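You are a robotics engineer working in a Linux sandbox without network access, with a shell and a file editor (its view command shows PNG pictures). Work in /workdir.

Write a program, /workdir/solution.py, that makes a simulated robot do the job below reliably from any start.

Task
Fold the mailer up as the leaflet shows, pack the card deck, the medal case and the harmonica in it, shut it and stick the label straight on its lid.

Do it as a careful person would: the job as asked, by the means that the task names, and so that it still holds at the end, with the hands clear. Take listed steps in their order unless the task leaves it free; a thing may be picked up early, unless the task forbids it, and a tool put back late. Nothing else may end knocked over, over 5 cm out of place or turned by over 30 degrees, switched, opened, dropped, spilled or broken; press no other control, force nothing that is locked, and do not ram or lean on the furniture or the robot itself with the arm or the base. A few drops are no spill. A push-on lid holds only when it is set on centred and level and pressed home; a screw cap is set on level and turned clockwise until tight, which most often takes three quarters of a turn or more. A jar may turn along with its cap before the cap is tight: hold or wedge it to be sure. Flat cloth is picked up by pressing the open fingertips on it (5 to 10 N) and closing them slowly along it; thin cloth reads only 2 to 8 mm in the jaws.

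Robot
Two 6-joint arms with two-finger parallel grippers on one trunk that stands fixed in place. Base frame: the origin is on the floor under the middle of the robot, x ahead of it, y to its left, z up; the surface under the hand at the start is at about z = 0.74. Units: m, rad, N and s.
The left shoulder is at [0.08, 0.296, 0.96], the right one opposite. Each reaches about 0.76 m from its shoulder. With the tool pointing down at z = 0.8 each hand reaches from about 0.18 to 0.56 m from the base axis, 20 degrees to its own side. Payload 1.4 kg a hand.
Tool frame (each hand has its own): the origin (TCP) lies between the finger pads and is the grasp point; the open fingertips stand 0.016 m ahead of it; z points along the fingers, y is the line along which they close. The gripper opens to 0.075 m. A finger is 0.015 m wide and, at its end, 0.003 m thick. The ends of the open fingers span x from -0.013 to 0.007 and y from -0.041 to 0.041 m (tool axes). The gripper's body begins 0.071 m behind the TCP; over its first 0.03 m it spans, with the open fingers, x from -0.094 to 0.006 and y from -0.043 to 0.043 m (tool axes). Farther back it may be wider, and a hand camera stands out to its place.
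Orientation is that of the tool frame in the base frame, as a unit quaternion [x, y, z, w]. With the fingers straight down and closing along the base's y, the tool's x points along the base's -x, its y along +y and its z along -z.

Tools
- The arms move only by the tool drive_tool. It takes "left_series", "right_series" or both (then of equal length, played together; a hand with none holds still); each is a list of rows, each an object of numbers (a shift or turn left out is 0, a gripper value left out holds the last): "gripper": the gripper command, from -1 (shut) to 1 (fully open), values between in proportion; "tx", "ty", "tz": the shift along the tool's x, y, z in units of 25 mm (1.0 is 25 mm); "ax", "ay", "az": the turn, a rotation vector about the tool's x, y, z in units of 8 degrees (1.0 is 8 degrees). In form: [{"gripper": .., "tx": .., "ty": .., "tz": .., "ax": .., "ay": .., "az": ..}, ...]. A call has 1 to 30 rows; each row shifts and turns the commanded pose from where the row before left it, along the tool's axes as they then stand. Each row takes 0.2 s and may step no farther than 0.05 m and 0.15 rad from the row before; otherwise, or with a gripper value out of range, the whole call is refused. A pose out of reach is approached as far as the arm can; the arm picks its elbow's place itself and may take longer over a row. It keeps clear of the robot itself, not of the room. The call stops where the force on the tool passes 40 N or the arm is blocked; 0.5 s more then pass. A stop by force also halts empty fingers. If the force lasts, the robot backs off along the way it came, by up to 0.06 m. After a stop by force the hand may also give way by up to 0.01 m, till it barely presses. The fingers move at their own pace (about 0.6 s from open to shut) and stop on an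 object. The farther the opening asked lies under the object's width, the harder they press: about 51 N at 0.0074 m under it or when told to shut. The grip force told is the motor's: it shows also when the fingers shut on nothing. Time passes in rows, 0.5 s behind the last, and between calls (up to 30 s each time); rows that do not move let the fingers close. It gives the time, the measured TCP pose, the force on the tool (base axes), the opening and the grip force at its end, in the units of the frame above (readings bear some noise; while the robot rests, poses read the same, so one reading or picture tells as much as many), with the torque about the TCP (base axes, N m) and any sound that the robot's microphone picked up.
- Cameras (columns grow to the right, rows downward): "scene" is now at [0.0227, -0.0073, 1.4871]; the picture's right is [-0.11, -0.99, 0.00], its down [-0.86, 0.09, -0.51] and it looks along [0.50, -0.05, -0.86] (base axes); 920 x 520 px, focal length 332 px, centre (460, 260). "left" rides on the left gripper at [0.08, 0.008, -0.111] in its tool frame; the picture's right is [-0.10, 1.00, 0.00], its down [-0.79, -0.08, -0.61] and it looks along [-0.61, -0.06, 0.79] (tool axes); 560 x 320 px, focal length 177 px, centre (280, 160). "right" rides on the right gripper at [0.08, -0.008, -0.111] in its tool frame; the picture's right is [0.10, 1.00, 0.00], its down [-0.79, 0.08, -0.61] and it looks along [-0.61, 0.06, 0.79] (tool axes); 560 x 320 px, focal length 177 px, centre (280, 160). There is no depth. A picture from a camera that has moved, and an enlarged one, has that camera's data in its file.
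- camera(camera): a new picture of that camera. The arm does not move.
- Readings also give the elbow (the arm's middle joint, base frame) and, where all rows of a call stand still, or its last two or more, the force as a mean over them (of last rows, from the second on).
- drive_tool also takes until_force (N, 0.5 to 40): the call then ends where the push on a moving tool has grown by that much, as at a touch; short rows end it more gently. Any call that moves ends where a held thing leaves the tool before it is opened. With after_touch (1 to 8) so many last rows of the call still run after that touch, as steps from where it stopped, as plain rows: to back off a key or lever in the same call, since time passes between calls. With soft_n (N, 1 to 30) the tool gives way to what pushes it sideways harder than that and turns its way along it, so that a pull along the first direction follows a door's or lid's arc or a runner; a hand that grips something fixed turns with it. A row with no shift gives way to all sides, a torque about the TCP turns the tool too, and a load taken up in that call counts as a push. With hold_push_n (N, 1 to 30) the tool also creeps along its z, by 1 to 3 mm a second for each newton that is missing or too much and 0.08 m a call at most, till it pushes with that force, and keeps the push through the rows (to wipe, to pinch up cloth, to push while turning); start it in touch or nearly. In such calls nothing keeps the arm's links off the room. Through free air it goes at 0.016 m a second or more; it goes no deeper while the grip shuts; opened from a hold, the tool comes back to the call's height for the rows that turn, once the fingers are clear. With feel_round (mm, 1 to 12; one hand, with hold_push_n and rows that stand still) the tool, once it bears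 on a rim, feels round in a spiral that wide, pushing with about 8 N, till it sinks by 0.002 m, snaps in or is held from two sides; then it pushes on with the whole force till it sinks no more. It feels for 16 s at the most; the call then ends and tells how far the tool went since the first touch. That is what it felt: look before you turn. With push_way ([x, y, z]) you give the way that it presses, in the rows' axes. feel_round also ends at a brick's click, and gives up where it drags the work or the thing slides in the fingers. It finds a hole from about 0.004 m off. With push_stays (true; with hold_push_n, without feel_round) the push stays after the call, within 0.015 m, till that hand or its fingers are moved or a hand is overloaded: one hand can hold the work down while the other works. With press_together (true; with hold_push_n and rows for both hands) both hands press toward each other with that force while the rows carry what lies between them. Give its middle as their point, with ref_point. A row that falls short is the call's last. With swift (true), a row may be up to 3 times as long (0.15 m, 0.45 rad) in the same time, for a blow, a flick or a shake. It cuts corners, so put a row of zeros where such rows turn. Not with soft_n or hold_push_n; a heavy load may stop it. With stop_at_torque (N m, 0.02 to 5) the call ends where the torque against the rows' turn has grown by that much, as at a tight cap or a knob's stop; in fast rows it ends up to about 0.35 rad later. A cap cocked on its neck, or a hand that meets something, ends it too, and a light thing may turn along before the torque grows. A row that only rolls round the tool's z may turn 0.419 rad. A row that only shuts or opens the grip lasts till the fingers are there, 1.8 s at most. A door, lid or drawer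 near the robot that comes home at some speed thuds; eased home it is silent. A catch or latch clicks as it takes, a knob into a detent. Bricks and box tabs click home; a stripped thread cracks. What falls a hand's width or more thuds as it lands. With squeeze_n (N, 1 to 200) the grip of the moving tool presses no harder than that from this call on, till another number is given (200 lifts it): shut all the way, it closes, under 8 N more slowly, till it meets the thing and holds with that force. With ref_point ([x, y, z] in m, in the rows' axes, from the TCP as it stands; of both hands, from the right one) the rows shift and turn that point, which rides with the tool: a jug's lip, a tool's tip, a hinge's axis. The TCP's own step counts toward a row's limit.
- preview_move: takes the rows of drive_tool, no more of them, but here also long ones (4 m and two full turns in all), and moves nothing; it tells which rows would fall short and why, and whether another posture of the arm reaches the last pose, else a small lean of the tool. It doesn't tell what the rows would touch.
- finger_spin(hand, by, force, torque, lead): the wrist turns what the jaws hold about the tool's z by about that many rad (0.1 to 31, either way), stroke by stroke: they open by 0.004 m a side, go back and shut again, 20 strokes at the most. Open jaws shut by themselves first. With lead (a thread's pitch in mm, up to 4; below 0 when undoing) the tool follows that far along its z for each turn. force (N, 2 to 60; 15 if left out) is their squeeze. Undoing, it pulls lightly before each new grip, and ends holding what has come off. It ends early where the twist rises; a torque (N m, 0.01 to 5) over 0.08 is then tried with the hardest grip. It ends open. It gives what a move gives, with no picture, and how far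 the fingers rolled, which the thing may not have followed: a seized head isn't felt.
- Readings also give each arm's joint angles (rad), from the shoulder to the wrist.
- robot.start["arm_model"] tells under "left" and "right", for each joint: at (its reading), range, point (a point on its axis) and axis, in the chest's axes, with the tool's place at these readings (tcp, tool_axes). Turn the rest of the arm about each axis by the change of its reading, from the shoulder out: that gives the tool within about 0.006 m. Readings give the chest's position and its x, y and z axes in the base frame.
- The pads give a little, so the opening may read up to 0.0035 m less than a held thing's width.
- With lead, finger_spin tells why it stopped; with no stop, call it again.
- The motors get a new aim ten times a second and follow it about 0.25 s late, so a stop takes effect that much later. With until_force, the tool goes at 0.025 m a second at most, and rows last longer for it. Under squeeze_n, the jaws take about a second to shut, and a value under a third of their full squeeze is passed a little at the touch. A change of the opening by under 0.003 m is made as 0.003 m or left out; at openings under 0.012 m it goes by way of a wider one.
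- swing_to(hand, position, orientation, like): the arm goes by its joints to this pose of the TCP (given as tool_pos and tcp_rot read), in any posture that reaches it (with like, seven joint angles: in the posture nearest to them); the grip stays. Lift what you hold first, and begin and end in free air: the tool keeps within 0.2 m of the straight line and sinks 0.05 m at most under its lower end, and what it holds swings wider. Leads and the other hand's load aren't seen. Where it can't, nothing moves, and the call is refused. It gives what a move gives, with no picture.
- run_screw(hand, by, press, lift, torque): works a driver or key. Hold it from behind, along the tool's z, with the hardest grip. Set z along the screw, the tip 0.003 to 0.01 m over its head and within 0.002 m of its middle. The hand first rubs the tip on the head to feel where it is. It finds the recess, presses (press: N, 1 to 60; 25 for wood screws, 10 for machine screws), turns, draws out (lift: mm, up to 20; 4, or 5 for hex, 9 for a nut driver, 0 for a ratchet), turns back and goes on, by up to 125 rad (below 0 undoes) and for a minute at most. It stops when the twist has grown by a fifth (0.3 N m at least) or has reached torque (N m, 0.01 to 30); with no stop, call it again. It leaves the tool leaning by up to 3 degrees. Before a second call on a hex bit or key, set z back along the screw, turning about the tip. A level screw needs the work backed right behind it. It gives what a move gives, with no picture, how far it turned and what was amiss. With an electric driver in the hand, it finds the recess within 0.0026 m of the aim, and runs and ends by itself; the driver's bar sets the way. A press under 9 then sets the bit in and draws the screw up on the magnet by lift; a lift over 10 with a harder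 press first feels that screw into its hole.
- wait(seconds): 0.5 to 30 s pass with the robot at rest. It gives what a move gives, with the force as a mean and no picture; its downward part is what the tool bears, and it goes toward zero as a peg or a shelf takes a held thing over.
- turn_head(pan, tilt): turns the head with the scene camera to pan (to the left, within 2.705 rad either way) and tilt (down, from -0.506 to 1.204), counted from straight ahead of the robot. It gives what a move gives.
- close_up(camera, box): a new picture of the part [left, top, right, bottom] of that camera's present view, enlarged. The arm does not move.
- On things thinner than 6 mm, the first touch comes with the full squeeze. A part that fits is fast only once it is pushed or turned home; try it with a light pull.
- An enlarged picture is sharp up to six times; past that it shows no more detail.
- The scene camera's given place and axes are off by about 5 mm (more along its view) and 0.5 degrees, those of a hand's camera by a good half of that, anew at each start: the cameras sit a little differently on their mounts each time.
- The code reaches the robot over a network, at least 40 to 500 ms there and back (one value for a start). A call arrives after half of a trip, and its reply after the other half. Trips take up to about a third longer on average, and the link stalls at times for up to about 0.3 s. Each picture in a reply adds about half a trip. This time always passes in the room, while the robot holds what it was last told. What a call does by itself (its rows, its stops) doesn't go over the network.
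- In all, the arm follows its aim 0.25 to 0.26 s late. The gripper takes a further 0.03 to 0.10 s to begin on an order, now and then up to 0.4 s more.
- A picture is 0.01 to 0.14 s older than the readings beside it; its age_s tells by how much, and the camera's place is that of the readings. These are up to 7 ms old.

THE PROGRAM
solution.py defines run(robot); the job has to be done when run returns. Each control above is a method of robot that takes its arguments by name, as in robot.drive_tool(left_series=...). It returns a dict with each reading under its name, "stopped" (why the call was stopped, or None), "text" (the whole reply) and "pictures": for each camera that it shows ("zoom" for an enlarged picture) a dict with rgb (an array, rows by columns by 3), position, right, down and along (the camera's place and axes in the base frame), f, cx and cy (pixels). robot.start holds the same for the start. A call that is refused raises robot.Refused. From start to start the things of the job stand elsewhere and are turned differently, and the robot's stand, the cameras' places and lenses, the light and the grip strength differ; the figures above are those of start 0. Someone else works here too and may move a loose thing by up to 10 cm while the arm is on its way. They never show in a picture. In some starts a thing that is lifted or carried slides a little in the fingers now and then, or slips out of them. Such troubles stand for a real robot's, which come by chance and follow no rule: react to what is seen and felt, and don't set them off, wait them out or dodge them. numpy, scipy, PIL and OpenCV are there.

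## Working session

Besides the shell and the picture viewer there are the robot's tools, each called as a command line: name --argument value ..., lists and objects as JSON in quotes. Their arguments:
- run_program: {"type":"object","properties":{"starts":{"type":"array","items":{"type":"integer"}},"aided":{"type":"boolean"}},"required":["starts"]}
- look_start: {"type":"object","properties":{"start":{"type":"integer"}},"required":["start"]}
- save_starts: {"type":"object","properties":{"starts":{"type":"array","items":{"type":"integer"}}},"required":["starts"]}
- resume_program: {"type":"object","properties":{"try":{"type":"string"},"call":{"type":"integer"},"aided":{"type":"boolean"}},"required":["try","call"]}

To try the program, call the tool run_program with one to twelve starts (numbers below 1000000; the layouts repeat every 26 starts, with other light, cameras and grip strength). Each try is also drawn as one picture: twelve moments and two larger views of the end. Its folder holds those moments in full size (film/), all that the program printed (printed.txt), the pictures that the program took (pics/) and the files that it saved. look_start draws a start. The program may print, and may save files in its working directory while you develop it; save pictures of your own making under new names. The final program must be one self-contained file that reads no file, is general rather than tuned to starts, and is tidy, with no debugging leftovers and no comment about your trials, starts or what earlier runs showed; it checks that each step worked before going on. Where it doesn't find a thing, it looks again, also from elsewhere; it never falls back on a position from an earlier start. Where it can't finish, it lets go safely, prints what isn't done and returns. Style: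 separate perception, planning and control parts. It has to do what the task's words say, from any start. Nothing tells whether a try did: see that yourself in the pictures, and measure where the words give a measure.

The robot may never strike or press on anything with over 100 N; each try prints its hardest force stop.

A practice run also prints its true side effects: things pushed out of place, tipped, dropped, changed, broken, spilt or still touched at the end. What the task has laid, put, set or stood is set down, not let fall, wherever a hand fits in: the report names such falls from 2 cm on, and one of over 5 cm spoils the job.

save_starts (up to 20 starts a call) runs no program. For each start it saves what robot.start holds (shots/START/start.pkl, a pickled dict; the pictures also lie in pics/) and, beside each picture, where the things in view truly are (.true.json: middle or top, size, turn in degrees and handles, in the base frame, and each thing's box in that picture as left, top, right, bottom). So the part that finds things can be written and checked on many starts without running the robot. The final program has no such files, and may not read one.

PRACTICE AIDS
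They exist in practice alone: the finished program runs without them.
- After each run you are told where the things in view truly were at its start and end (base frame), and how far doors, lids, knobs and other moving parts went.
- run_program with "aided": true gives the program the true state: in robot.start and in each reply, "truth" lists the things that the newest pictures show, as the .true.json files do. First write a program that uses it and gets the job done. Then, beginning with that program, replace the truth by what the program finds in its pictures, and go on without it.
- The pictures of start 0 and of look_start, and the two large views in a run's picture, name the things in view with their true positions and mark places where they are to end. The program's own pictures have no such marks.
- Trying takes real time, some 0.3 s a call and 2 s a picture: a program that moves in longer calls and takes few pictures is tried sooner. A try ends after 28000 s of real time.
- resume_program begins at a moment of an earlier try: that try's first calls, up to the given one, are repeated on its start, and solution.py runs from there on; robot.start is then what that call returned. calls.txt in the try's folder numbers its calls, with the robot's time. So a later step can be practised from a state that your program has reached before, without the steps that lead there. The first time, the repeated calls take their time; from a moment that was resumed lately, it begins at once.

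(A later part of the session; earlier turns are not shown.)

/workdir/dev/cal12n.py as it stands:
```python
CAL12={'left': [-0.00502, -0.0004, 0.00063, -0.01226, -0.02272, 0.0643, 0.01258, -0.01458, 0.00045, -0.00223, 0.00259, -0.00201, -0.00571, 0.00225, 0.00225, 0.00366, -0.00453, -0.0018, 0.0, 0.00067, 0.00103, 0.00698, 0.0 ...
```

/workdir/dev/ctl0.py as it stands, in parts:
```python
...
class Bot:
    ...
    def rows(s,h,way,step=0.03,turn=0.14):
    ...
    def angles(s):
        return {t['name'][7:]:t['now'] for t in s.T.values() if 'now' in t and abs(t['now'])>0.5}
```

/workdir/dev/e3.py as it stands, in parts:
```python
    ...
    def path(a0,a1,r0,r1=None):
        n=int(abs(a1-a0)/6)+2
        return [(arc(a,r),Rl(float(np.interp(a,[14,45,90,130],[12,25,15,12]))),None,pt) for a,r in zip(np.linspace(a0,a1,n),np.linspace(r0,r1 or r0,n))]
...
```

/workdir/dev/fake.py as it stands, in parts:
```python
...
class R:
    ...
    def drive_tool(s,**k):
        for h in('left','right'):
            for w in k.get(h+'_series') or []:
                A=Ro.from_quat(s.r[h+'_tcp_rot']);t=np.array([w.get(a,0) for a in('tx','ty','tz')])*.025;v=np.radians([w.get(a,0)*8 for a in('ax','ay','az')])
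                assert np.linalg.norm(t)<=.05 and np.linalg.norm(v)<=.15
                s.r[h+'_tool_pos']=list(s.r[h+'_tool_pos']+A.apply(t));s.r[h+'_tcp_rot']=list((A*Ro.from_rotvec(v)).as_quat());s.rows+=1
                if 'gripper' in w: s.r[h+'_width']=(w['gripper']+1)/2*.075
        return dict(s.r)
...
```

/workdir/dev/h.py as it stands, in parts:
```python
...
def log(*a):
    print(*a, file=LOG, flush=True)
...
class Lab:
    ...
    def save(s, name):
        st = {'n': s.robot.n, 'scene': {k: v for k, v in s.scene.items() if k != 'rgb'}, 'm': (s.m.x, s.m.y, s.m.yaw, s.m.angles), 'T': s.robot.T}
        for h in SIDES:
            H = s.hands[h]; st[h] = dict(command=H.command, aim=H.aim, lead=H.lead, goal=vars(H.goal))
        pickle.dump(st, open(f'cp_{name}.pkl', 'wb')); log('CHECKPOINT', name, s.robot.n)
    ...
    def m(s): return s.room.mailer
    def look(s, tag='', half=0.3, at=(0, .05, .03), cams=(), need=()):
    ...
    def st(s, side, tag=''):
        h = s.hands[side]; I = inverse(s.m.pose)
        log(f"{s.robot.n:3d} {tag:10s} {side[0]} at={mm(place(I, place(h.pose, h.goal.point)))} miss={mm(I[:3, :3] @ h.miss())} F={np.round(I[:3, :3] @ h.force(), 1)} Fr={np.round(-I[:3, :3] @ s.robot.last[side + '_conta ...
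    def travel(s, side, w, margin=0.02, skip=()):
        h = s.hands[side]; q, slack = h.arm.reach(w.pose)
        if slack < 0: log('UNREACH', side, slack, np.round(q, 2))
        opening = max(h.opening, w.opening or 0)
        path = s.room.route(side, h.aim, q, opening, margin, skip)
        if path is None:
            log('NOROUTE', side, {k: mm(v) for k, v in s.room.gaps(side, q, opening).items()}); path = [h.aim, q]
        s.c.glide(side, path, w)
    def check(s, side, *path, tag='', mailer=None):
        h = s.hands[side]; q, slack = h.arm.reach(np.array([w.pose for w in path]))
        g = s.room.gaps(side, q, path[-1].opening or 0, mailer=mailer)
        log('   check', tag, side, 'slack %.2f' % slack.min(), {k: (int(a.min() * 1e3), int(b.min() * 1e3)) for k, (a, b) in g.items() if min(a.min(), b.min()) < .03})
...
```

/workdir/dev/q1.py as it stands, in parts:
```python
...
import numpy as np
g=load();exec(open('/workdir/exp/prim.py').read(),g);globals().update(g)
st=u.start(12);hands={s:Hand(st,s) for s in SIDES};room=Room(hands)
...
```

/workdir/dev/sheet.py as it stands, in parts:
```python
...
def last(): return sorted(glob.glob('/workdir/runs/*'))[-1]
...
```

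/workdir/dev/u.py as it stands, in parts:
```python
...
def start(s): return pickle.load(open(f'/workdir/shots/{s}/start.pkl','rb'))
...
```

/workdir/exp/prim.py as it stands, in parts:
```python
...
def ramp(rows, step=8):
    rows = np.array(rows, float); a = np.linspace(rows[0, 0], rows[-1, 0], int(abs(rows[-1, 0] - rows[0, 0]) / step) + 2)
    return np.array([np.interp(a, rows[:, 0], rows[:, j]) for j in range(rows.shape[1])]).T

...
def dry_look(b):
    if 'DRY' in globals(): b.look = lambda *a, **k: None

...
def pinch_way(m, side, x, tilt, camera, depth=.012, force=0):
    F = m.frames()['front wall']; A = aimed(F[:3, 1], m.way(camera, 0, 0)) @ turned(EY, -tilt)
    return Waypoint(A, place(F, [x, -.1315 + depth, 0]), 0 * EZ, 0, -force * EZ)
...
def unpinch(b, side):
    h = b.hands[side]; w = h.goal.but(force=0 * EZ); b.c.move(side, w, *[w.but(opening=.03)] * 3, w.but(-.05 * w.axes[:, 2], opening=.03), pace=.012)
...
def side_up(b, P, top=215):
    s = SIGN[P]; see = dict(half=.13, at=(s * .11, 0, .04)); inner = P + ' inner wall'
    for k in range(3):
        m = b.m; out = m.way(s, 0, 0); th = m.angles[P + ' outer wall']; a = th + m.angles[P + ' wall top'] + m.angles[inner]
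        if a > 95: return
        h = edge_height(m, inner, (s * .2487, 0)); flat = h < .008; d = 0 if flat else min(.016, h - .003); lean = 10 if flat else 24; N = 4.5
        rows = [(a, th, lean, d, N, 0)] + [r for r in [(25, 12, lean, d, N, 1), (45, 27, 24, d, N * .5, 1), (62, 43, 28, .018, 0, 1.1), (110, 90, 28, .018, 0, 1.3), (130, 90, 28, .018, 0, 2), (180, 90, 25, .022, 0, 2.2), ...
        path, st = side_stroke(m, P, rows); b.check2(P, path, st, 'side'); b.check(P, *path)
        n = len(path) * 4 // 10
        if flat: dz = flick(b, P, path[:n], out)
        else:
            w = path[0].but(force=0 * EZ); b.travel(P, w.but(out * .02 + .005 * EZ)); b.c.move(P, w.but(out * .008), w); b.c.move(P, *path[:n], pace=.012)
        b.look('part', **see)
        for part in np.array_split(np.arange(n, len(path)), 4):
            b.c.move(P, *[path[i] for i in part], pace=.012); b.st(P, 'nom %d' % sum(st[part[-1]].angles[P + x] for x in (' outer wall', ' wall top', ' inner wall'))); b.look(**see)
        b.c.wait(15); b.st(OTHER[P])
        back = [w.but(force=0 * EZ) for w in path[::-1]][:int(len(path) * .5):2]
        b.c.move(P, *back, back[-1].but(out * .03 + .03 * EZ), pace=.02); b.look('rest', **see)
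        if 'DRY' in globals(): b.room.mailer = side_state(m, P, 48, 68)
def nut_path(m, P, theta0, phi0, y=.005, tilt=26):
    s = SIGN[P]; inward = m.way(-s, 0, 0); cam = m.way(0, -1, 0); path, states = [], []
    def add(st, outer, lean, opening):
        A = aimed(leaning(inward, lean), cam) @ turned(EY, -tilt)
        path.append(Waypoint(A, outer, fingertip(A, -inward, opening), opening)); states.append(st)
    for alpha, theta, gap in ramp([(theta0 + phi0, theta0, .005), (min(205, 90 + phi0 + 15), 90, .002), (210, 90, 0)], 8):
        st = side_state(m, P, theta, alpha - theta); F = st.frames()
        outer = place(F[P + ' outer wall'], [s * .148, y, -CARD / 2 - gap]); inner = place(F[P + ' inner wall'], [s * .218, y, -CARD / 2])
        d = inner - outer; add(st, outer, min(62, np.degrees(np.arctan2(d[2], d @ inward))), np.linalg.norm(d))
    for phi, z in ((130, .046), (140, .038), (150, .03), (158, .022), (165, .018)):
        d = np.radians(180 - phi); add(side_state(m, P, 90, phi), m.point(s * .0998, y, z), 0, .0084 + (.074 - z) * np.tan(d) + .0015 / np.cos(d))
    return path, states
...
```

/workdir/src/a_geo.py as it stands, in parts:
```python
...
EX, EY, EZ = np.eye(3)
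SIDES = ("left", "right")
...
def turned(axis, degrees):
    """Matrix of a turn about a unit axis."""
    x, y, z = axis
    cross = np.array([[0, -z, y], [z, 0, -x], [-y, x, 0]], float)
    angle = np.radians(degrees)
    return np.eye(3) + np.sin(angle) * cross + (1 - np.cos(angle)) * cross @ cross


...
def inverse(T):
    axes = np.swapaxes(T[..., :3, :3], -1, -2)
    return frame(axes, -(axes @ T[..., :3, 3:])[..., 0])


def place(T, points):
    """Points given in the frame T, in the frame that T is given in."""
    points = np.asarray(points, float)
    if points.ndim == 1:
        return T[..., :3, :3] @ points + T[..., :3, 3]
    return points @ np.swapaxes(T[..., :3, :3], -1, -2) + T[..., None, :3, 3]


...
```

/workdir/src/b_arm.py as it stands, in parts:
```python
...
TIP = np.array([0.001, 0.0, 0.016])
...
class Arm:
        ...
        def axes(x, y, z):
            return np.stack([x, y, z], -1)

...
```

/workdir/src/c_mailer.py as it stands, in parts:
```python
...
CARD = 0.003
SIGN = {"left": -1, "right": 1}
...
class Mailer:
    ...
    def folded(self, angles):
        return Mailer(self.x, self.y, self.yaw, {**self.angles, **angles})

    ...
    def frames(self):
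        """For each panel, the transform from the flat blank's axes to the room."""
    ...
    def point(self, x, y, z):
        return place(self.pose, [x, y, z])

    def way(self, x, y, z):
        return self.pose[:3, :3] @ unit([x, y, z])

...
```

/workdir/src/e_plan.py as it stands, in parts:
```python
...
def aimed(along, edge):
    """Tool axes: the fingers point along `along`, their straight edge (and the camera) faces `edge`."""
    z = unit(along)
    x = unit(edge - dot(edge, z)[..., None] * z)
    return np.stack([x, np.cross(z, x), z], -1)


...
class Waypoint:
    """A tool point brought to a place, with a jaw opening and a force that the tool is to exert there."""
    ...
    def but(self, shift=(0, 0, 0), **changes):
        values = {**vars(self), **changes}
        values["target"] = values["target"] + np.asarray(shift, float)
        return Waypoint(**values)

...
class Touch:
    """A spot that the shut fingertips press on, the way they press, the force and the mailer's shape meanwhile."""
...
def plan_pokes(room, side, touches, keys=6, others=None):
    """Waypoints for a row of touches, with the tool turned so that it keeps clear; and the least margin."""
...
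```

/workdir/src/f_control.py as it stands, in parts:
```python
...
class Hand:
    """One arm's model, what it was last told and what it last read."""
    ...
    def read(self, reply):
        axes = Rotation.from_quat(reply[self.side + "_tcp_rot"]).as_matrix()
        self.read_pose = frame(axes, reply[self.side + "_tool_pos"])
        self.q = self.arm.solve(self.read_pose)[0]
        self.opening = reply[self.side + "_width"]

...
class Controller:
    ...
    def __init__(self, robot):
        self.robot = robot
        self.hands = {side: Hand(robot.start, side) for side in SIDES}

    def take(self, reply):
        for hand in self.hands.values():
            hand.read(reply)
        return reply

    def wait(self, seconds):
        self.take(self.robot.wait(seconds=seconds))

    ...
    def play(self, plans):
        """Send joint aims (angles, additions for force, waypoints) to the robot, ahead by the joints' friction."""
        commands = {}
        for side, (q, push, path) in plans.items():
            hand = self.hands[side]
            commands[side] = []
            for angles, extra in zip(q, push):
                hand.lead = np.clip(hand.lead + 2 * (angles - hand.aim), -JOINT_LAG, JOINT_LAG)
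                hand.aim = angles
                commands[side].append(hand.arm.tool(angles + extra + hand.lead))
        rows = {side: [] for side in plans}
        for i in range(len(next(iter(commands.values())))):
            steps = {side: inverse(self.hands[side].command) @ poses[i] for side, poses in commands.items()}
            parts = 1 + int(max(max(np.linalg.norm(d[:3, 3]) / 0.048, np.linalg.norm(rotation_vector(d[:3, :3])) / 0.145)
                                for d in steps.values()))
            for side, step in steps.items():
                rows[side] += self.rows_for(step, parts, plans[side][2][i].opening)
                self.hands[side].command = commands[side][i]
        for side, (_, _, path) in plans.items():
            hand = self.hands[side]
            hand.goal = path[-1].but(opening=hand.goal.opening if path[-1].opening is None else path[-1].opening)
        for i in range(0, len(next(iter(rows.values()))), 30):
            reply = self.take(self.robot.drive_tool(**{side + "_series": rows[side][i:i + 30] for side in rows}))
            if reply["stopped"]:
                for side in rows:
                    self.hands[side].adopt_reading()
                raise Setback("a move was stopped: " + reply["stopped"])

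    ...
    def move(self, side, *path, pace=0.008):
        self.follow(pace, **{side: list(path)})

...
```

```bash
cd /workdir; python3 - <<'EOF'
s=open('exp/prim.py').read()
s=s.replace("for alpha, theta, gap in ramp([(theta0 + phi0, theta0, .005), (min(205, 90 + phi0 + 15), 90, .002), (210, 90, 0)], 8):","for alpha, theta, gap, lift in ramp([(theta0 + phi0, theta0, .005, .007), (theta0 + phi0 + 8, theta0 + 8, 0, .007), (90 + phi0, 90, -.002, .006), (210, 90, -.002, 0)], 8):")
s=s.replace("inner = place(F[P + ' inner wall'], [s * .218, y, -CARD / 2])","inner = place(F[P + ' inner wall'], [s * .215, y, -CARD / 2 - lift])")
s=s.replace("m.point(s * .0998, y, z), 0,","m.point(s * .098, y, z), 0,")
s=s.replace("b.st(P, 'nom %d' % sum(st[part[-1]].angles[P + x] for x in (' outer wall', ' wall top', ' inner wall'))); b.look(**see)\n    w = path[-1].but(point=TIP","b.st(P, 'nom %d' % sum(st[part[-1]].angles[P + x] for x in (' outer wall', ' wall top', ' inner wall'))); b.look(**see)\n        if b.m.angles[P + ' wall top'] < 25 and 'DRY' not in globals(): return\n    w = path[-1].but(point=TIP")
open('exp/prim.py','w').write(s)
EOF
dev/mk prim+side2 12 40:side
```

```text
   check2 nut left 13 slack 0.57 {'mailer.f': (-5, 12), 'table.f': (17, 12)}
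   check  left slack 0.57 {'table': (17, 62), 'mailer': (-11, 3)}
   check [(56, 65), (51, 64), (51, 58), (50, 51), (50, 45), (49, 39), (44, 34), (39, 29), (44, 25), (40, 25), (35, 25), (31, 25), (24, 25)]
 rows 86
resume runs/040_start12 call 132
```

resume_program --try "040_start12" --call 132 --aided true

```text
start 12: the program ran to its end; ended at 418 s after 21 calls; force stops 0; side effects: keepsake box front is still touched; keepsake box left inner is still touched; picture: runs/043_start12/film.png
truly, at the start (base frame, m): mailer middle [0.41, 0.033, 0.741], turned -87.0 degrees; card deck middle [0.47, 0.441, 0.748], turned -139.0 degrees; mailer inside top [0.414, 0.033, 0.743], turned -87.0 degrees; medal case middle [0.597, 0.334, 0.748], turned -174.0 degrees; harmonica middle [0.296, -0.266, 0.748], turned -151.0 degrees; label middle [0.524, -0.319, 0.815], turned -88.0 degrees; mailer left front ear middle [0.31, 0.15, 0.741], turned to -0.0 degrees (shut 90.0, open 0.0); mailer left wall top middle [0.402, 0.208, 0.741], turned to 0.0 degrees (shut 90.0, open 0.0); mailer left inner wall middle [0.4, 0.247, 0.741], turned to 0.0 degrees (shut 90.0, open 0.0); mailer left outer wall middle [0.403, 0.168, 0.741], turned to -0.0 degrees (shut 90.0, open 0.0); mailer right front ear middle [0.321, -0.093, 0.741], turned to -0.0 degrees (shut 90.0, open 0.0); mailer front wall middle [0.315, 0.029, 0.741], turned to -0.0 degrees (shut 90.0, open 0.0); mailer left back ear middle [0.498, 0.159, 0.741], turned to 0.0 degrees (shut 90.0, open 0.0); mailer right outer wall middle [0.416, -0.102, 0.741], turned to -0.0 degrees (shut 90.0, open 0.0); mailer right wall top middle [0.418, -0.142, 0.741], turned to 0.0 degrees (shut 90.0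, open 0.0); mailer back wall middle [0.505, 0.037, 0.741], turned to -0.0 degrees (shut 90.0, open 0.0)
truly, at the end (base frame, m): mailer middle [0.404, 0.045, 0.741], turned -90.0 degrees; card deck middle [0.47, 0.441, 0.748], turned -139.0 degrees; mailer inside top [0.408, 0.045, 0.743], turned -90.0 degrees; medal case middle [0.597, 0.334, 0.748], turned -174.0 degrees; harmonica middle [0.296, -0.266, 0.748], turned -151.0 degrees; label middle [0.524, -0.319, 0.815], turned -88.0 degrees; mailer left inner wall middle [0.403, 0.14, 0.816], turned to 64.6 degrees (shut 90.0, open 0.0); mailer left front ear middle [0.369, 0.14, 0.778], turned to 89.5 degrees (shut 90.0, open 0.0); mailer left wall top middle [0.403, 0.176, 0.809], turned to 47.1 degrees (shut 90.0, open 0.0); mailer right front ear middle [0.343, -0.077, 0.777], turned to -0.8 degrees (shut 90.0, open 0.0); mailer front wall middle [0.343, 0.044, 0.778], turned to 87.1 degrees (shut 90.0, open 0.0); mailer left outer wall middle [0.403, 0.16, 0.774], turned to 61.8 degrees (shut 90.0, open 0.0); mailer left back ear middle [0.441, 0.143, 0.78], turned to 83.0 degrees (shut 90.0, open 0.0); mailer right outer wall middle [0.404, -0.09, 0.742], turned to 0.0 degrees (shut 90.0, open 0.0); mailer left lid wing middle [0.481, 0.159, 0.87], turned to 0.2 degrees (shut 90.0, open 0.0); mailer right wall top middle [0.404, -0.13, 0.742], turned to -0.2 degrees (shut 90.0, open 0.0)
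truly, parts that move: mailer left front ear turns from 90 (shut) to 0 (open) degrees: -0 at the start, -0 to 90.5 on the way, 89.5 at the end; mailer left wall top turns from 90 (shut) to 0 (open) degrees: 0 at the start, 0 to 69 on the way, 47.1 at the end; mailer left inner wall turns from 90 (shut) to 0 (open) degrees: 0 at the start, 0 to 111.1 on the way, 64.6 at the end; mailer left outer wall turns from 90 (shut) to 0 (open) degrees: -0 at the start, -0 to 90.1 on the way, 61.8 at the end; mailer right front ear turns from 90 (shut) to 0 (open) degrees: -0 at the start, -0.8 to -0 on the way, -0.8 at the end; mailer front wall turns from 90 (shut) to 0 (open) degrees: -0 at the start, -0 to 87.2 on the way, 87.1 at the end; mailer left back ear turns from 90 (shut) to 0 (open) degrees: 0 at the start, 0 to 91.5 on the way, 83 at the end; mailer right outer wall turns from 90 (shut) to 0 (open) degrees: -0 at the start, -0 to -0 on the way, 0 at the end
```

```bash
cd /workdir; dev/lg | cut -c1-210 | sed "s/'//g"
```

```text
/workdir/runs/043_start12
136 nom 171    l at=[-120.6    3.9   41.8] miss=[1.2 1.1 3.3] F=[-0.5 -0.9  0.8] Fr=[ 0.7 -0.8  3.6] w=53.3
  LOOK 137  0.403 0.045 -89.0 tilt 0 {FW: 87.2, BW: 81.9, LFE: 89.5, LBE: 83.7, LOW: 63.1, LWT: 46.3, LIW: 58.5, RBE?: -4.5}
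138 nom 186    l at=[-108.3    4.5   45.5] miss=[2.8 0.5 3.7] F=[-0.7 -1.1  1.5] Fr=[ 1.3  0.4 -0.2] w=50.4
  LOOK 139  0.403 0.045 -89.0 tilt 0 {FW: 87.2, BW: 81.1, LFE: 89.5, LBE: 87.1, LOW: 79.0, LWT: 46.4, LIW: 58.5, RBE?: -4.5}
140 nom 202    l at=[-100.3    4.    46.9] miss=[2.5 1.  2.8] F=[-0.7 -1.6  3.4] Fr=[ 1.8  0.6 -0.3] w=43.9
  LOOK 141  0.403 0.045 -89.0 tilt 0 {FW: 87.2, BW: 81.0, LFE: 89.5, LBE: 89.2, LOW: 88.5, LWT: 52.0, LIW: 63.8, RBE?: -4.5}
142 nom 220    l at=[-100.3    5.5   47. ] miss=[ 2.3 -0.5 -1. ] F=[ 0.4 -0.3  0.1] Fr=[ 2.5  2.6 -1.1] w=45.1
  LOOK 143  0.403 0.045 -90.0 tilt 0 {FW: 87.2, BW: 81.1, LFE: 89.5, LBE: 89.8, LOW: 89.6, LWT: 59.0, LIW: 74.6, RBE?: -4.5}
144 nom 240    l at=[-100.3    5.2   31.3] miss=[ 2.2 -1.9 -1.3] F=[ 0.4  0.2 -2.1] Fr=[ 0.3  0.3 -1.7] w=34.1
  LOOK 145  0.403 0.045 -90.0 tilt 0 {FW: 87.2, BW: 81.2, LFE: 90.5, LBE: 91.5, LOW: 89.8, LWT: 67.1, LIW: 84.4, RBE?: -4.5}
146 nom 255    l at=[-98.9   5.4  19.7] miss=[ 0.9 -2.1 -1.7] F=[ 0.4  0.3 -2.6] Fr=[ 2.3  2.7 -2.9] w=25.0
  LOOK 147  0.403 0.045 -90.0 tilt 0 {FW: 87.1, BW: 81.5, LID: 1.2, LFE: 90.0, LBE: 89.4, LOW: 89.2, LWT: 66.9, LIW: 98.0, RBE?: -4.5}
148 squeezed   l at=[-92.9   6.2  18.8] miss=[ 7.3 -2.7 -0.8] F=[ 1.2 -0.4 -1.1] Fr=[ 2.   1.3 -2.9] w=8.6
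  LOOK 149  0.403 0.045 -90.0 tilt 0 {FW: 87.1, BW: 82.1, LFE: 89.7, LBE: 89.9, LOW: 90.1, LWT: 68.9, LIW: 111.1, RBE?: -4.5}
150 loose      l at=[-91.4   5.8  18.7] miss=[ 5.8 -2.3 -0.7] F=[ 1.  -0.5 -0.8] Fr=[ 2.3  0.4 -1.6] w=13.0
  LOOK 151  0.403 0.045 -90.0 tilt 0 {FW: 87.1, BW: 82.4, LFE: 89.8, LBE: 89.6, LOW: 90.0, LWT: 67.1, LIW: 109.4, RBE?: -4.5}
  LOOK 153 rest 0.404 0.045 -90.0 tilt 0 {FW: 87.1, BW: 83.5, LID: -3.4, LFE: 89.5, LBE: 83.0, LOW: 61.8, LWT: 47.1, LIW: 64.6, RBE?: -4.5}
CHECKPOINT side 153
```

```bash
cd /workdir; python3 - <<'EOF'
s=open('src/f_control.py').read()
s=s.replace("""        self.hands = {side: Hand(robot.start, side) for side in SIDES}
""","""        self.hands = {side: Hand(robot.start, side) for side in SIDES}
        self.settings = {}
""")
s=s.replace("""            reply = self.take(self.robot.drive_tool(**{side + "_series": rows[side][i:i + 30] for side in rows}))
""","""            series = {side + "_series": rows[side][i:i + 30] for side in rows}
            reply = self.take(self.robot.drive_tool(**series, **self.settings))
            self.settings = {}
""")
s+='''
    def grip(self, side, force):
        """Shut the jaws on a thing, pressing no harder than `force` (N)."""
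        self.settings = {"squeeze_n": force}
        self.move(side, *[self.hands[side].goal.but(opening=0)] * 6)
'''
open('src/f_control.py','w').write(s)
EOF
cat > exp/side2.py <<'EOF'
def run(robot):
    b = Lab(robot, CAL12); c = b.c; dry_look(b); P = 'left'; s = -1; m = b.m; see = dict(half=.13, at=(s * .11, 0, .04))
    c.move('right', pinch_way(b.m, 'right', .062, 42, 1, force=10))
    c.move('left', b.hands['left'].goal.but(.06 * EZ), pace=.02)
    path, st = nut_path(m, P, m.angles[P + ' outer wall'], m.angles[P + ' wall top'] + m.angles[P + ' inner wall'])
    b.travel(P, path[0].but(-.045 * path[0].axes[:, 2])); c.move(P, *path[:-2]); b.look('pre', **see)
    w = path[-3].but(point=TIP, target=m.point(s * .0948, .005, .032)); c.move(P, w.but(opening=.02)); c.grip(P, 25); b.st(P); b.look('25N', **see); b.save('sq')
    c.grip(P, 6); b.st(P); b.look('6N', **see)
    c.move(P, w.but(-.006 * EZ, opening=0, force=-12 * EZ)); b.st(P); b.look('slid', **see)
    b.room.mailer = b.m.folded({'front wall': 93}); c.move('right', pinch_way(b.m, 'right', .062, 42, 1, force=5)); b.look('FW', **see)
    c.grip(P, 11); c.move(P, w.but(-.014 * EZ, opening=0, force=-20 * EZ)); b.st(P); b.look('slid 11', **see); c.wait(3); b.look('waited', **see)
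    c.move(P, c.hands[P].goal.but(force=0 * EZ, target=place(c.hands[P].pose, TIP))); c.grip(P, 6); b.look('eased', **see); b.save('sq2')
EOF
dev/mk prim+side2 12 40:side
```

```text
 rows 109
resume runs/040_start12 call 132
```

resume_program --try "040_start12" --call 132 --aided true

```text
start 12: the program ran to its end; ended at 427 s after 22 calls; force stops 0; side effects: keepsake box front is still touched; keepsake box left side is still touched; keepsake box left inner is still touched; picture: runs/044_start12/film.png
truly, at the start (base frame, m): mailer middle [0.41, 0.033, 0.741], turned -87.0 degrees; card deck middle [0.47, 0.441, 0.748], turned -139.0 degrees; mailer inside top [0.414, 0.033, 0.743], turned -87.0 degrees; medal case middle [0.597, 0.334, 0.748], turned -174.0 degrees; harmonica middle [0.296, -0.266, 0.748], turned -151.0 degrees; label middle [0.524, -0.319, 0.815], turned -88.0 degrees; mailer left front ear middle [0.31, 0.15, 0.741], turned to -0.0 degrees (shut 90.0, open 0.0); mailer left wall top middle [0.402, 0.208, 0.741], turned to 0.0 degrees (shut 90.0, open 0.0); mailer left inner wall middle [0.4, 0.247, 0.741], turned to 0.0 degrees (shut 90.0, open 0.0); mailer left outer wall middle [0.403, 0.168, 0.741], turned to -0.0 degrees (shut 90.0, open 0.0); mailer right front ear middle [0.321, -0.093, 0.741], turned to -0.0 degrees (shut 90.0, open 0.0); mailer front wall middle [0.315, 0.029, 0.741], turned to -0.0 degrees (shut 90.0, open 0.0); mailer left back ear middle [0.498, 0.159, 0.741], turned to 0.0 degrees (shut 90.0, open 0.0); mailer right outer wall middle [0.416, -0.102, 0.741], turned to -0.0 degrees (shut 90.0, open 0.0); mailer right wall top middle [0.418, -0.142, 0.741], turned to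 0.0 degrees (shut 90.0, open 0.0); mailer back wall middle [0.505, 0.037, 0.741], turned to -0.0 degrees (shut 90.0, open 0.0)
truly, at the end (base frame, m): mailer middle [0.404, 0.045, 0.741], turned -90.0 degrees; card deck middle [0.47, 0.441, 0.748], turned -139.0 degrees; mailer inside top [0.408, 0.045, 0.743], turned -90.0 degrees; medal case middle [0.597, 0.334, 0.748], turned -174.0 degrees; harmonica middle [0.296, -0.266, 0.748], turned -151.0 degrees; label middle [0.524, -0.319, 0.815], turned -88.0 degrees; mailer left inner wall middle [0.403, 0.137, 0.781], turned to 113.5 degrees (shut 90.0, open 0.0); mailer left outer wall middle [0.403, 0.143, 0.778], turned to 90.1 degrees (shut 90.0, open 0.0); mailer left wall top middle [0.403, 0.14, 0.816], turned to 66.5 degrees (shut 90.0, open 0.0); mailer left front ear middle [0.371, 0.14, 0.776], turned to 89.7 degrees (shut 90.0, open 0.0); mailer left back ear middle [0.44, 0.14, 0.78], turned to 89.7 degrees (shut 90.0, open 0.0); mailer right front ear middle [0.346, -0.077, 0.777], turned to -0.8 degrees (shut 90.0, open 0.0); mailer front wall middle [0.345, 0.045, 0.778], turned to 91.2 degrees (shut 90.0, open 0.0); mailer right outer wall middle [0.404, -0.09, 0.742], turned to 0.0 degrees (shut 90.0, open 0.0); mailer left lid wing middle [0.479, 0.16, 0.871], turned to 0.2 degrees (shut 90.0, open 0.0); mailer back wall middle [0.467, 0.045, 0.778], turned to 82.4 degrees (shut 90.0, open 0.0)
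truly, parts that move: mailer left front ear turns from 90 (shut) to 0 (open) degrees: -0 at the start, -0 to 90.3 on the way, 89.7 at the end; mailer left wall top turns from 90 (shut) to 0 (open) degrees: 0 at the start, 0 to 66.8 on the way, 66.5 at the end; mailer left inner wall turns from 90 (shut) to 0 (open) degrees: 0 at the start, 0 to 113.7 on the way, 113.5 at the end; mailer left outer wall turns from 90 (shut) to 0 (open) degrees: -0 at the start, -0 to 90.1 on the way, 90.1 at the end; mailer right front ear turns from 90 (shut) to 0 (open) degrees: -0 at the start, -0.8 to -0 on the way, -0.8 at the end; mailer front wall turns from 90 (shut) to 0 (open) degrees: -0 at the start, -0 to 91.2 on the way, 91.2 at the end; mailer left back ear turns from 90 (shut) to 0 (open) degrees: 0 at the start, 0 to 92.4 on the way, 89.7 at the end; mailer right outer wall turns from 90 (shut) to 0 (open) degrees: -0 at the start, -0 to -0 on the way, 0 at the end
```

```bash
cd /workdir; dev/lg | cut -c1-210 | sed "s/'//g"
```

```text
/workdir/runs/044_start12
  LOOK 137 pre 0.403 0.045 -90.0 tilt 0 {FW: 87.2, BW: 81.0, LID: 1.2, LFE: 90.3, LBE: 92.3, LOW: 90.0, LWT: 66.8, LIW: 84.2, RBE?: -4.5}
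139            l at=[-94.    5.4  31.8] miss=[-0.8 -2.   0.2] F=[-0.1 -1.2  1.9] Fr=[ 0.3 -1.2  0.3] w=8.4
  LOOK 140 25N 0.403 0.045 -90.0 tilt 0 {FW: 87.1, BW: 82.0, LID: 1.1, LFE: 89.7, LBE: 89.7, LOW: 90.1, LWT: 66.3, LIW: 113.7, RBE?: -4.5}
CHECKPOINT sq 140
141            l at=[-94.1   5.4  31.8] miss=[-0.8 -2.1  0.2] F=[-0.1 -1.3  2. ] Fr=[-0.2 -1.9 -0.3] w=8.4
  LOOK 142 6N 0.403 0.045 -90.0 tilt 0 {FW: 87.1, BW: 82.3, LFE: 89.7, LBE: 89.7, LOW: 90.1, LWT: 66.2, LIW: 113.7, RBE?: -4.5}
143            l at=[-93.9   4.1  30. ] miss=[-0.9 -0.8 -4. ] F=[  0.3   1.3 -15.9] Fr=[  0.1  -1.1 -17.5] w=8.4
  LOOK 144 slid 0.403 0.045 -90.0 tilt 0 {FW: 87.1, BW: 82.3, LFE: 89.7, LBE: 89.7, LOW: 90.1, LWT: 66.3, LIW: 113.7, RBE?: -4.5}
  LOOK 146 FW 0.403 0.045 -90.0 tilt 0 {FW: 91.2, BW: 82.3, LFE: 89.7, LBE: 89.7, LOW: 90.1, LWT: 66.3, LIW: 113.7, RBE?: -4.5}
148            l at=[-95.4  -0.3  24.3] miss=[ 0.6  3.7 -6.3] F=[  0.5   2.7 -26.6] Fr=[  1.8   4.8 -28.2] w=8.4
  LOOK 149 slid 11 0.404 0.045 -90.0 tilt 0 {FW: 91.2, BW: 82.4, LID: 1.2, LFE: 89.7, LBE: 89.7, LOW: 90.1, LWT: 66.3, LIW: 113.6, RBE?: -4.5}
  LOOK 151 waited 0.404 0.045 -90.0 tilt 0 {FW: 91.2, BW: 82.4, LID: 1.2, LFE: 89.7, LBE: 89.7, LOW: 90.1, LWT: 66.4, LIW: 113.5, RBE?: -4.5}
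  LOOK 154 eased 0.404 0.045 -90.0 tilt 0 {FW: 91.2, BW: 82.4, LID: 1.2, LFE: 89.7, LBE: 89.7, LOW: 90.1, LWT: 66.5, LIW: 113.5, RBE?: -4.5}
CHECKPOINT sq2 154
```

```bash
cd /workdir; cat >> exp/prim.py <<'EOF'
def plan_back_push(b, P, top=92, moment=.3):
    m = b.m; a = m.angles['back wall']; s = SIGN[P]; best = (None, -9)
    for panel, at in (('back wall', (.085, .1)), ('back wall', (.085, .12)), (P + ' back ear', (.11, .11)), (P + ' lid wing', (.11, .16))):
        T = []
        for x in np.linspace(a - 12, top, 7):
            st = m.folded({'back wall': x}); F = st.frames()[panel]
            T.append(Touch(place(F, [s * at[0], at[1], -CARD / 2]), F[:3, 2], F[:3, 2] * moment / (at[1] - .059) * np.clip((x - a) / 8, 0, 1), st))
        path, margin = plan_pokes(b.room, P, T, keys=2); log('   check', panel, at, margin, path and np.round(inverse(m.pose)[:3, :3] @ path[0].axes[:, 2], 1))
        if margin > best[1]: best = (path, margin)
    return best[0]
EOF
cat > exp/side2.py <<'EOF'
def run(robot):
    b = Lab(robot, CAL12); c = b.c; dry_look(b); P = 'left'; s = -1; m = b.m; see = dict(half=.13, at=(s * .11, 0, .04))
    c.move(P, c.hands[P].goal.but(force=-8 * EZ)); c.grip(P, 4); c.settings = {'squeeze_n': 200}
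    unpinch(b, 'right'); b.look('free', **see)
    path = plan_back_push(b, 'right'); b.check('right', *path); b.travel('right', path[0])
    for part in (path[:5], path[5:]): c.move('right', *part); b.st('right'); b.look('pushed', **see)
    c.move(P, c.hands[P].goal.but(force=-13 * EZ)); b.st(P); b.look('down', **see); c.grip(P, 25); b.look('sq', **see); c.grip(P, 4); b.look('light', **see)
    c.move('right', path[0]); b.look('off', **see); b.save('sq3')
    w = c.hands[P].goal.but(force=0 * EZ); c.move(P, w, *[w.but(opening=.016)] * 3); b.look('open', **see); c.move(P, *[w.but(opening=.03)] * 3); b.look('open', **see); b.save('sq4')
EOF
dev/mk prim+side2 12 44:sq2
```

```text
   check back wall (0.085, 0.1) 0.00011458572849083997 [-0.9 -0.2 -0.4]
   check back wall (0.085, 0.12) 0.0038963497854493023 [-0.9 -0.2 -0.4]
   check right back ear (0.11, 0.11) 0.006223429376457364 [-0.8 -0.1 -0.6]
   check right lid wing (0.11, 0.16) 0.0016388763110244827 [-0.8 -0.1 -0.6]
   check  right slack 0.23 {'platform': (296, 27), 'mailer': (-5, 8)}
 rows 121
resume runs/044_start12 call 154
```

resume_program --try "044_start12" --call 154 --aided true

```text
start 12: the program ran to its end; ended at 465 s after 22 calls; force stops 0; side effects: keepsake box left inner is still touched; picture: runs/045_start12/film.png
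truly, at the start (base frame, m): mailer middle [0.41, 0.033, 0.741], turned -87.0 degrees; card deck middle [0.47, 0.441, 0.748], turned -139.0 degrees; mailer inside top [0.414, 0.033, 0.743], turned -87.0 degrees; medal case middle [0.597, 0.334, 0.748], turned -174.0 degrees; harmonica middle [0.296, -0.266, 0.748], turned -151.0 degrees; label middle [0.524, -0.319, 0.815], turned -88.0 degrees; mailer left front ear middle [0.31, 0.15, 0.741], turned to -0.0 degrees (shut 90.0, open 0.0); mailer left wall top middle [0.402, 0.208, 0.741], turned to 0.0 degrees (shut 90.0, open 0.0); mailer left inner wall middle [0.4, 0.247, 0.741], turned to 0.0 degrees (shut 90.0, open 0.0); mailer left outer wall middle [0.403, 0.168, 0.741], turned to -0.0 degrees (shut 90.0, open 0.0); mailer right front ear middle [0.321, -0.093, 0.741], turned to -0.0 degrees (shut 90.0, open 0.0); mailer front wall middle [0.315, 0.029, 0.741], turned to -0.0 degrees (shut 90.0, open 0.0); mailer left back ear middle [0.498, 0.159, 0.741], turned to 0.0 degrees (shut 90.0, open 0.0); mailer right outer wall middle [0.416, -0.102, 0.741], turned to -0.0 degrees (shut 90.0, open 0.0); mailer right wall top middle [0.418, -0.142, 0.741], turned to 0.0 degrees (shut 90.0, open 0.0); mailer back wall middle [0.505, 0.037, 0.741], turned to -0.0 degrees (shut 90.0, open 0.0)
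truly, at the end (base frame, m): mailer middle [0.401, 0.051, 0.741], turned -91.0 degrees; card deck middle [0.47, 0.441, 0.748], turned -139.0 degrees; mailer inside top [0.405, 0.051, 0.743], turned -91.0 degrees; medal case middle [0.597, 0.334, 0.748], turned -174.0 degrees; harmonica middle [0.296, -0.266, 0.748], turned -151.0 degrees; label middle [0.524, -0.319, 0.815], turned -88.0 degrees; mailer left inner wall middle [0.402, 0.131, 0.785], turned to 94.3 degrees (shut 90.0, open 0.0); mailer left outer wall middle [0.402, 0.15, 0.778], turned to 88.5 degrees (shut 90.0, open 0.0); mailer left wall top middle [0.402, 0.148, 0.816], turned to 63.5 degrees (shut 90.0, open 0.0); mailer left front ear middle [0.37, 0.147, 0.777], turned to 89.5 degrees (shut 90.0, open 0.0); mailer right back ear middle [0.459, -0.071, 0.777], turned to 2.4 degrees (shut 90.0, open 0.0); mailer left back ear middle [0.437, 0.146, 0.779], turned to 89.3 degrees (shut 90.0, open 0.0); mailer right lid wing middle [0.469, -0.064, 0.871], turned to -0.0 degrees (shut 90.0, open 0.0); mailer right outer wall middle [0.399, -0.084, 0.742], turned to 0.0 degrees (shut 90.0, open 0.0); mailer front wall middle [0.342, 0.052, 0.778], turned to 90.0 degrees (shut 90.0, open 0.0); mailer back wall middle [0.463, 0.05, 0.778], turned to 85.8 degrees (shut 90.0, open 0.0)
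truly, parts that move: mailer left front ear turns from 90 (shut) to 0 (open) degrees: -0 at the start, -0 to 90.3 on the way, 89.5 at the end; mailer left wall top turns from 90 (shut) to 0 (open) degrees: 0 at the start, 0 to 66.8 on the way, 63.5 at the end; mailer left inner wall turns from 90 (shut) to 0 (open) degrees: 0 at the start, 0 to 113.7 on the way, 94.3 at the end; mailer left outer wall turns from 90 (shut) to 0 (open) degrees: -0 at the start, -0 to 90.1 on the way, 88.5 at the end; mailer right front ear turns from 90 (shut) to 0 (open) degrees: -0 at the start, -0.8 to -0 on the way, -0.8 at the end; mailer front wall turns from 90 (shut) to 0 (open) degrees: -0 at the start, -0 to 91.2 on the way, 90 at the end; mailer left back ear turns from 90 (shut) to 0 (open) degrees: 0 at the start, 0 to 92.4 on the way, 89.3 at the end; mailer right outer wall turns from 90 (shut) to 0 (open) degrees: -0 at the start, -0 to 0.1 on the way, 0 at the end
```

```bash
cd /workdir; dev/lg | cut -c1-210 | sed "s/'//g"
```

```text
/workdir/runs/045_start12
  LOOK 158 free 0.404 0.045 -90.0 tilt 0 {FW: 91.1, BW: 82.4, LID: 1.2, LFE: 89.7, LBE: 89.7, LOW: 90.1, LWT: 66.4, LIW: 113.5, RBE?: -4.5}
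161            r at=[109.3  66.3  50.5] miss=[0.6 0.  0. ] F=[ 0.  -1.7  0.6] Fr=[-0.8 -5.2  1.4] w=0.0
  LOOK 162 pushed 0.404 0.045 -90.0 tilt 0 {FW: 91.1, BW: 83.3, LID: -1.9, LFE: 89.7, LBE: 89.7, LOW: 90.1, LWT: 66.5, LIW: 113.4, RBE: 4.6}
163            r at=[111.1  49.4  48.9] miss=[-1.3 10.5  2.1] F=[-0.2 -3.8  0.5] Fr=[-0.7 -9.1  1.7] w=0.0
  LOOK 164 pushed 0.401 0.046 -91.0 tilt 0 {FW: 92.0, BW: 91.4, LID: -2.8, LFE: 89.7, LBE: 89.7, LOW: 90.1, LWT: 66.7, LIW: 113.2, RBE: 14.5}
165            l at=[-93.9   3.8  29.5] miss=[-0.6 -3.8 -5.2] F=[  0.4   0.1 -14.6] Fr=[  2.2   4.5 -15.2] w=8.6
  LOOK 166 down 0.4 0.045 -91.0 tilt 0 {FW: 93.0, BW: 90.7, LID: -1.6, LFE: 89.7, LBE: 89.7, LOW: 90.1, LWT: 66.7, LIW: 113.3, RBE: 13.1}
  LOOK 168 sq 0.4 0.045 -92.0 tilt 0 {FW: 91.3, BW: 91.0, LID: -2.2, LFE: 89.7, LBE: 89.7, LOW: 90.1, LWT: 66.7, LIW: 113.2, RBE: 13.1}
  LOOK 170 light 0.4 0.045 -92.0 tilt 0 {FW: 91.3, BW: 91.0, LID: -2.2, LFE: 89.7, LBE: 89.7, LOW: 90.1, LWT: 66.7, LIW: 113.2, RBE: 13.1}
  LOOK 172 off 0.4 0.045 -92.0 tilt 0 {FW: 91.0, BW: 90.9, LID: -2.0, LFE: 89.7, LBE: 89.7, LOW: 90.1, LWT: 66.7, LIW: 113.2, RBE: 2.4}
CHECKPOINT sq3 172
  LOOK 174 open 0.401 0.048 -91.0 tilt 0 {FW: 90.6, BW: 87.0, LID: -1.8, LFE: 89.5, LBE: 89.5, LOW: 89.6, LWT: 65.7, LIW: 106.2, RBE: 2.4}
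  LOOK 176 open 0.401 0.051 -91.0 tilt 0 {FW: 90.0, BW: 85.8, LID: -1.5, LFE: 89.5, LBE: 89.3, LOW: 88.5, LWT: 63.5, LIW: 94.3, RBE: 2.4}
CHECKPOINT sq4 176
```

```bash
cd /workdir; cat > exp/side2.py <<'EOF'
def run(robot):
    b = Lab(robot, CAL12); c = b.c; dry_look(b); P = 'left'; s = -1; m = b.m; see = dict(half=.13, at=(s * .11, 0, .04))
    A = aimed(-EZ, m.way(0, -1, 0)) @ turned(EY, -42)
    w = Waypoint(A, m.point(s * .085, .02, .022), TIP, .03); b.check(P, w, w.but(-.01 * EZ))
    c.move(P, w); b.look('tilted', **see); w = w.but(m.way(s, 0, 0) * .01, opening=0); c.settings = {'squeeze_n': 20}; c.move(P, w); c.grip(P, 20); b.st(P); b.look('20N', **see)
    c.grip(P, 4)
    for f in (12, 18, 24):
        c.move(P, w.but(-.008 * EZ, force=-f * EZ)); b.st(P); b.look('down', **see)
    b.save('sq5')
    w = w.but(target=place(c.hands[P].pose, TIP)); c.move(P, w); b.look('eased', **see); c.move(P, *[w.but(opening=.016)] * 3); b.look('open', **see); c.move(P, *[w.but(opening=.03)] * 3); b.look('open', **see); b.save('sq4')
EOF
dev/mk prim+side2 12 45:sq4
```

```text
   check  left slack 0.72 {'table': (10, 36), 'mailer': (-3, 0)}
 rows 51
resume runs/045_start12 call 176
```

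resume_program --try "045_start12" --call 176 --aided true

```text
start 12: the program ran to its end; ended at 488 s after 18 calls; force stops 0; side effects: keepsake box left roll is still touched; picture: runs/046_start12/film.png
truly, at the start (base frame, m): mailer middle [0.41, 0.033, 0.741], turned -87.0 degrees; card deck middle [0.47, 0.441, 0.748], turned -139.0 degrees; mailer inside top [0.414, 0.033, 0.743], turned -87.0 degrees; medal case middle [0.597, 0.334, 0.748], turned -174.0 degrees; harmonica middle [0.296, -0.266, 0.748], turned -151.0 degrees; label middle [0.524, -0.319, 0.815], turned -88.0 degrees; mailer left front ear middle [0.31, 0.15, 0.741], turned to -0.0 degrees (shut 90.0, open 0.0); mailer left wall top middle [0.402, 0.208, 0.741], turned to 0.0 degrees (shut 90.0, open 0.0); mailer left inner wall middle [0.4, 0.247, 0.741], turned to 0.0 degrees (shut 90.0, open 0.0); mailer left outer wall middle [0.403, 0.168, 0.741], turned to -0.0 degrees (shut 90.0, open 0.0); mailer right front ear middle [0.321, -0.093, 0.741], turned to -0.0 degrees (shut 90.0, open 0.0); mailer front wall middle [0.315, 0.029, 0.741], turned to -0.0 degrees (shut 90.0, open 0.0); mailer left back ear middle [0.498, 0.159, 0.741], turned to 0.0 degrees (shut 90.0, open 0.0); mailer right outer wall middle [0.416, -0.102, 0.741], turned to -0.0 degrees (shut 90.0, open 0.0); mailer right wall top middle [0.418, -0.142, 0.741], turned to 0.0 degrees (shut 90.0, open 0.0); mailer back wall middle [0.505, 0.037, 0.741], turned to -0.0 degrees (shut 90.0, open 0.0)
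truly, at the end (base frame, m): mailer middle [0.405, 0.056, 0.741], turned -93.0 degrees; card deck middle [0.47, 0.441, 0.748], turned -139.0 degrees; mailer inside top [0.409, 0.056, 0.743], turned -93.0 degrees; medal case middle [0.597, 0.334, 0.748], turned -174.0 degrees; harmonica middle [0.296, -0.266, 0.748], turned -151.0 degrees; label middle [0.524, -0.319, 0.815], turned -88.0 degrees; mailer left inner wall middle [0.409, 0.147, 0.78], turned to 102.6 degrees (shut 90.0, open 0.0); mailer left outer wall middle [0.41, 0.154, 0.778], turned to 89.7 degrees (shut 90.0, open 0.0); mailer right back ear middle [0.461, -0.069, 0.777], turned to 2.4 degrees (shut 90.0, open 0.0); mailer left back ear middle [0.446, 0.149, 0.78], turned to 89.5 degrees (shut 90.0, open 0.0); mailer left front ear middle [0.373, 0.153, 0.78], turned to 89.5 degrees (shut 90.0, open 0.0); mailer left wall top middle [0.409, 0.151, 0.815], turned to 76.7 degrees (shut 90.0, open 0.0); mailer right lid wing middle [0.474, -0.062, 0.871], turned to -0.0 degrees (shut 90.0, open 0.0); mailer right outer wall middle [0.398, -0.079, 0.742], turned to 0.0 degrees (shut 90.0, open 0.0); mailer back wall middle [0.468, 0.053, 0.778], turned to 83.1 degrees (shut 90.0, open 0.0); mailer front wall middle [0.341, 0.059, 0.777], turned to 83.2 degrees (shut 90.0, open 0.0)
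truly, parts that move: mailer left front ear turns from 90 (shut) to 0 (open) degrees: -0 at the start, -0 to 89.7 on the way, 89.5 at the end; mailer left wall top turns from 90 (shut) to 0 (open) degrees: 0 at the start, 0 to 76.7 on the way, 76.7 at the end; mailer left inner wall turns from 90 (shut) to 0 (open) degrees: 0 at the start, 0 to 113.5 on the way, 102.6 at the end; mailer left outer wall turns from 90 (shut) to 0 (open) degrees: -0 at the start, -0 to 90.1 on the way, 89.7 at the end; mailer right front ear turns from 90 (shut) to 0 (open) degrees: -0 at the start, -0.8 to -0 on the way, -0.8 at the end; mailer front wall turns from 90 (shut) to 0 (open) degrees: -0 at the start, -0 to 91.2 on the way, 83.2 at the end; mailer left back ear turns from 90 (shut) to 0 (open) degrees: 0 at the start, 0 to 89.7 on the way, 89.5 at the end; mailer right outer wall turns from 90 (shut) to 0 (open) degrees: -0 at the start, -0.2 to 0.3 on the way, 0 at the end
```

```bash
cd /workdir; dev/lg | cut -c1-210 | sed "s/'//g"
```

```text
/workdir/runs/046_start12
  LOOK 178 tilted 0.407 0.052 -93.0 tilt 0 {FW: 88.8, BW: 84.9, LID: -1.5, LFE: 89.4, LBE: 89.4, LOW: 88.7, LWT: 64.5, LIW: 96.1, RBE: 2.4}
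180            l at=[-93.5  10.1  20.5] miss=[-0.8  0.7  1.5] F=[-0.3 -1.3  1.5] Fr=[-1.  -0.8  1.3] w=8.9
  LOOK 181 20N 0.407 0.05 -92.0 tilt 0 {FW: 87.6, BW: 83.8, LID: -1.8, LFE: 89.6, LBE: 89.6, LOW: 89.9, LWT: 71.5, LIW: 108.6, RBE: 2.4}
183            l at=[-94.7   9.3  17.6] miss=[-1.4  3.  -3.6] F=[  0.2   5.1 -18.9] Fr=[ -0.4   6.1 -20.7] w=8.9
  LOOK 184 down 0.407 0.05 -92.0 tilt 0 {FW: 87.6, BW: 83.8, LID: -1.9, LFE: 89.6, LBE: 89.6, LOW: 90.0, LWT: 71.8, LIW: 108.3, RBE: 2.4}
185            l at=[-95.4   4.9  12.3] miss=[-0.7  7.5  1.7] F=[ -0.1   3.9 -23.5] Fr=[  1.8   4.6 -24.1] w=8.9
  LOOK 186 down 0.407 0.05 -92.0 tilt 0 {FW: 87.6, BW: 83.8, LID: -1.9, LFE: 89.6, LBE: 89.6, LOW: 90.0, LWT: 72.8, LIW: 107.4, RBE: 2.4}
187            l at=[-96.7   1.9   9.7] miss=[ 0.5 10.4  4.3] F=[ -0.2   3.5 -28.9] Fr=[  0.    4.4 -29.2] w=8.9
  LOOK 188 down 0.407 0.05 -92.0 tilt 0 {FW: 87.6, BW: 83.8, LID: -1.9, LFE: 89.6, LBE: 89.6, LOW: 90.0, LWT: 74.5, LIW: 105.7, RBE: 2.4}
CHECKPOINT sq5 188
  LOOK 190 eased 0.408 0.05 -92.0 tilt 1 {FW: 87.5, BW: 84.7, LFE: 89.6, LBE: 89.6, LOW: 90.0, LWT: 75.7, LIW: 104.5, RBE: 2.4}
  LOOK 192 open 0.406 0.053 -92.0 tilt 0 {FW: 83.2, BW: 83.1, LFE: 89.5, LBE: 89.7, LOW: 89.8, LWT: 76.0, LIW: 103.2, RBE: 2.4}
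  LOOK 194 open 0.405 0.056 -93.0 tilt 0 {FW: 83.2, BW: 83.1, LFE: 89.5, LBE: 89.5, LOW: 89.7, LWT: 76.7, LIW: 102.6, RBE: 2.4}
CHECKPOINT sq4 194
```

```bash
cd /workdir; cat > exp/side2.py <<'EOF'
def run(robot):
    b = Lab(robot, CAL12); c = b.c; dry_look(b); P = 'left'; s = -1; m = b.m; see = dict(half=.13, at=(s * .11, 0, .04))
    w = c.hands[P].goal; c.move(P, w.but(.01 * EZ), w.but(.09 * EZ), pace=.012); b.look('lifted', **see); log(robot.start.keys()); log(b.robot.last['text'])
    if b.m.angles['left outer wall'] < 85: return
    m = b.m; c.settings = {'squeeze_n': 200}
    w = Waypoint(aimed(-EZ, m.way(0, -1, 0)) @ turned(EY, -25), m.point(s * .0935, 0, .077), TIP + EX * .005, 0); b.check(P, w)
    b.travel(P, w.but(.015 * EZ)); c.move(P, w)
    for f in (8, 15, 22):
        c.move(P, w.but(force=-f * EZ)); b.st(P); b.look('down', **see)
    c.move(P, w.but(force=-8 * EZ))
    path = plan_back_push(b, 'right'); b.check('right', *path); b.travel('right', path[0]); c.move('right', *path); b.st('right'); b.look('pushed', **see)
    c.move(P, w.but(force=-22 * EZ)); b.st(P); b.look('down', **see); c.wait(20); b.look('waited', **see); c.move('right', path[0]); c.move(P, w, w.but(.04 * EZ)); b.look('off', **see); b.save('side')
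EOF
dev/mk prim+side2 12 46:sq4
```

```text
   check  left slack 1.04 {'mailer': (1, 32)}
   check back wall (0.085, 0.1) 0.007052981311136124 [-0.9 -0.2 -0.4]
   check back wall (0.085, 0.12) 0.008181068492721795 [-0.9 -0.2 -0.4]
   check right back ear (0.11, 0.11) 0.010270525924157992 [-0.9 -0.2 -0.4]
   check right lid wing (0.11, 0.16) 0.002373324972077179 [-0.8 -0.2 -0.6]
   check  right slack 0.26 {'table': (35, 25), 'feeder': (115, 12), 'platform': (290, 20), 'mailer': (-4, 26)}
 rows 79
resume runs/046_start12 call 194
```

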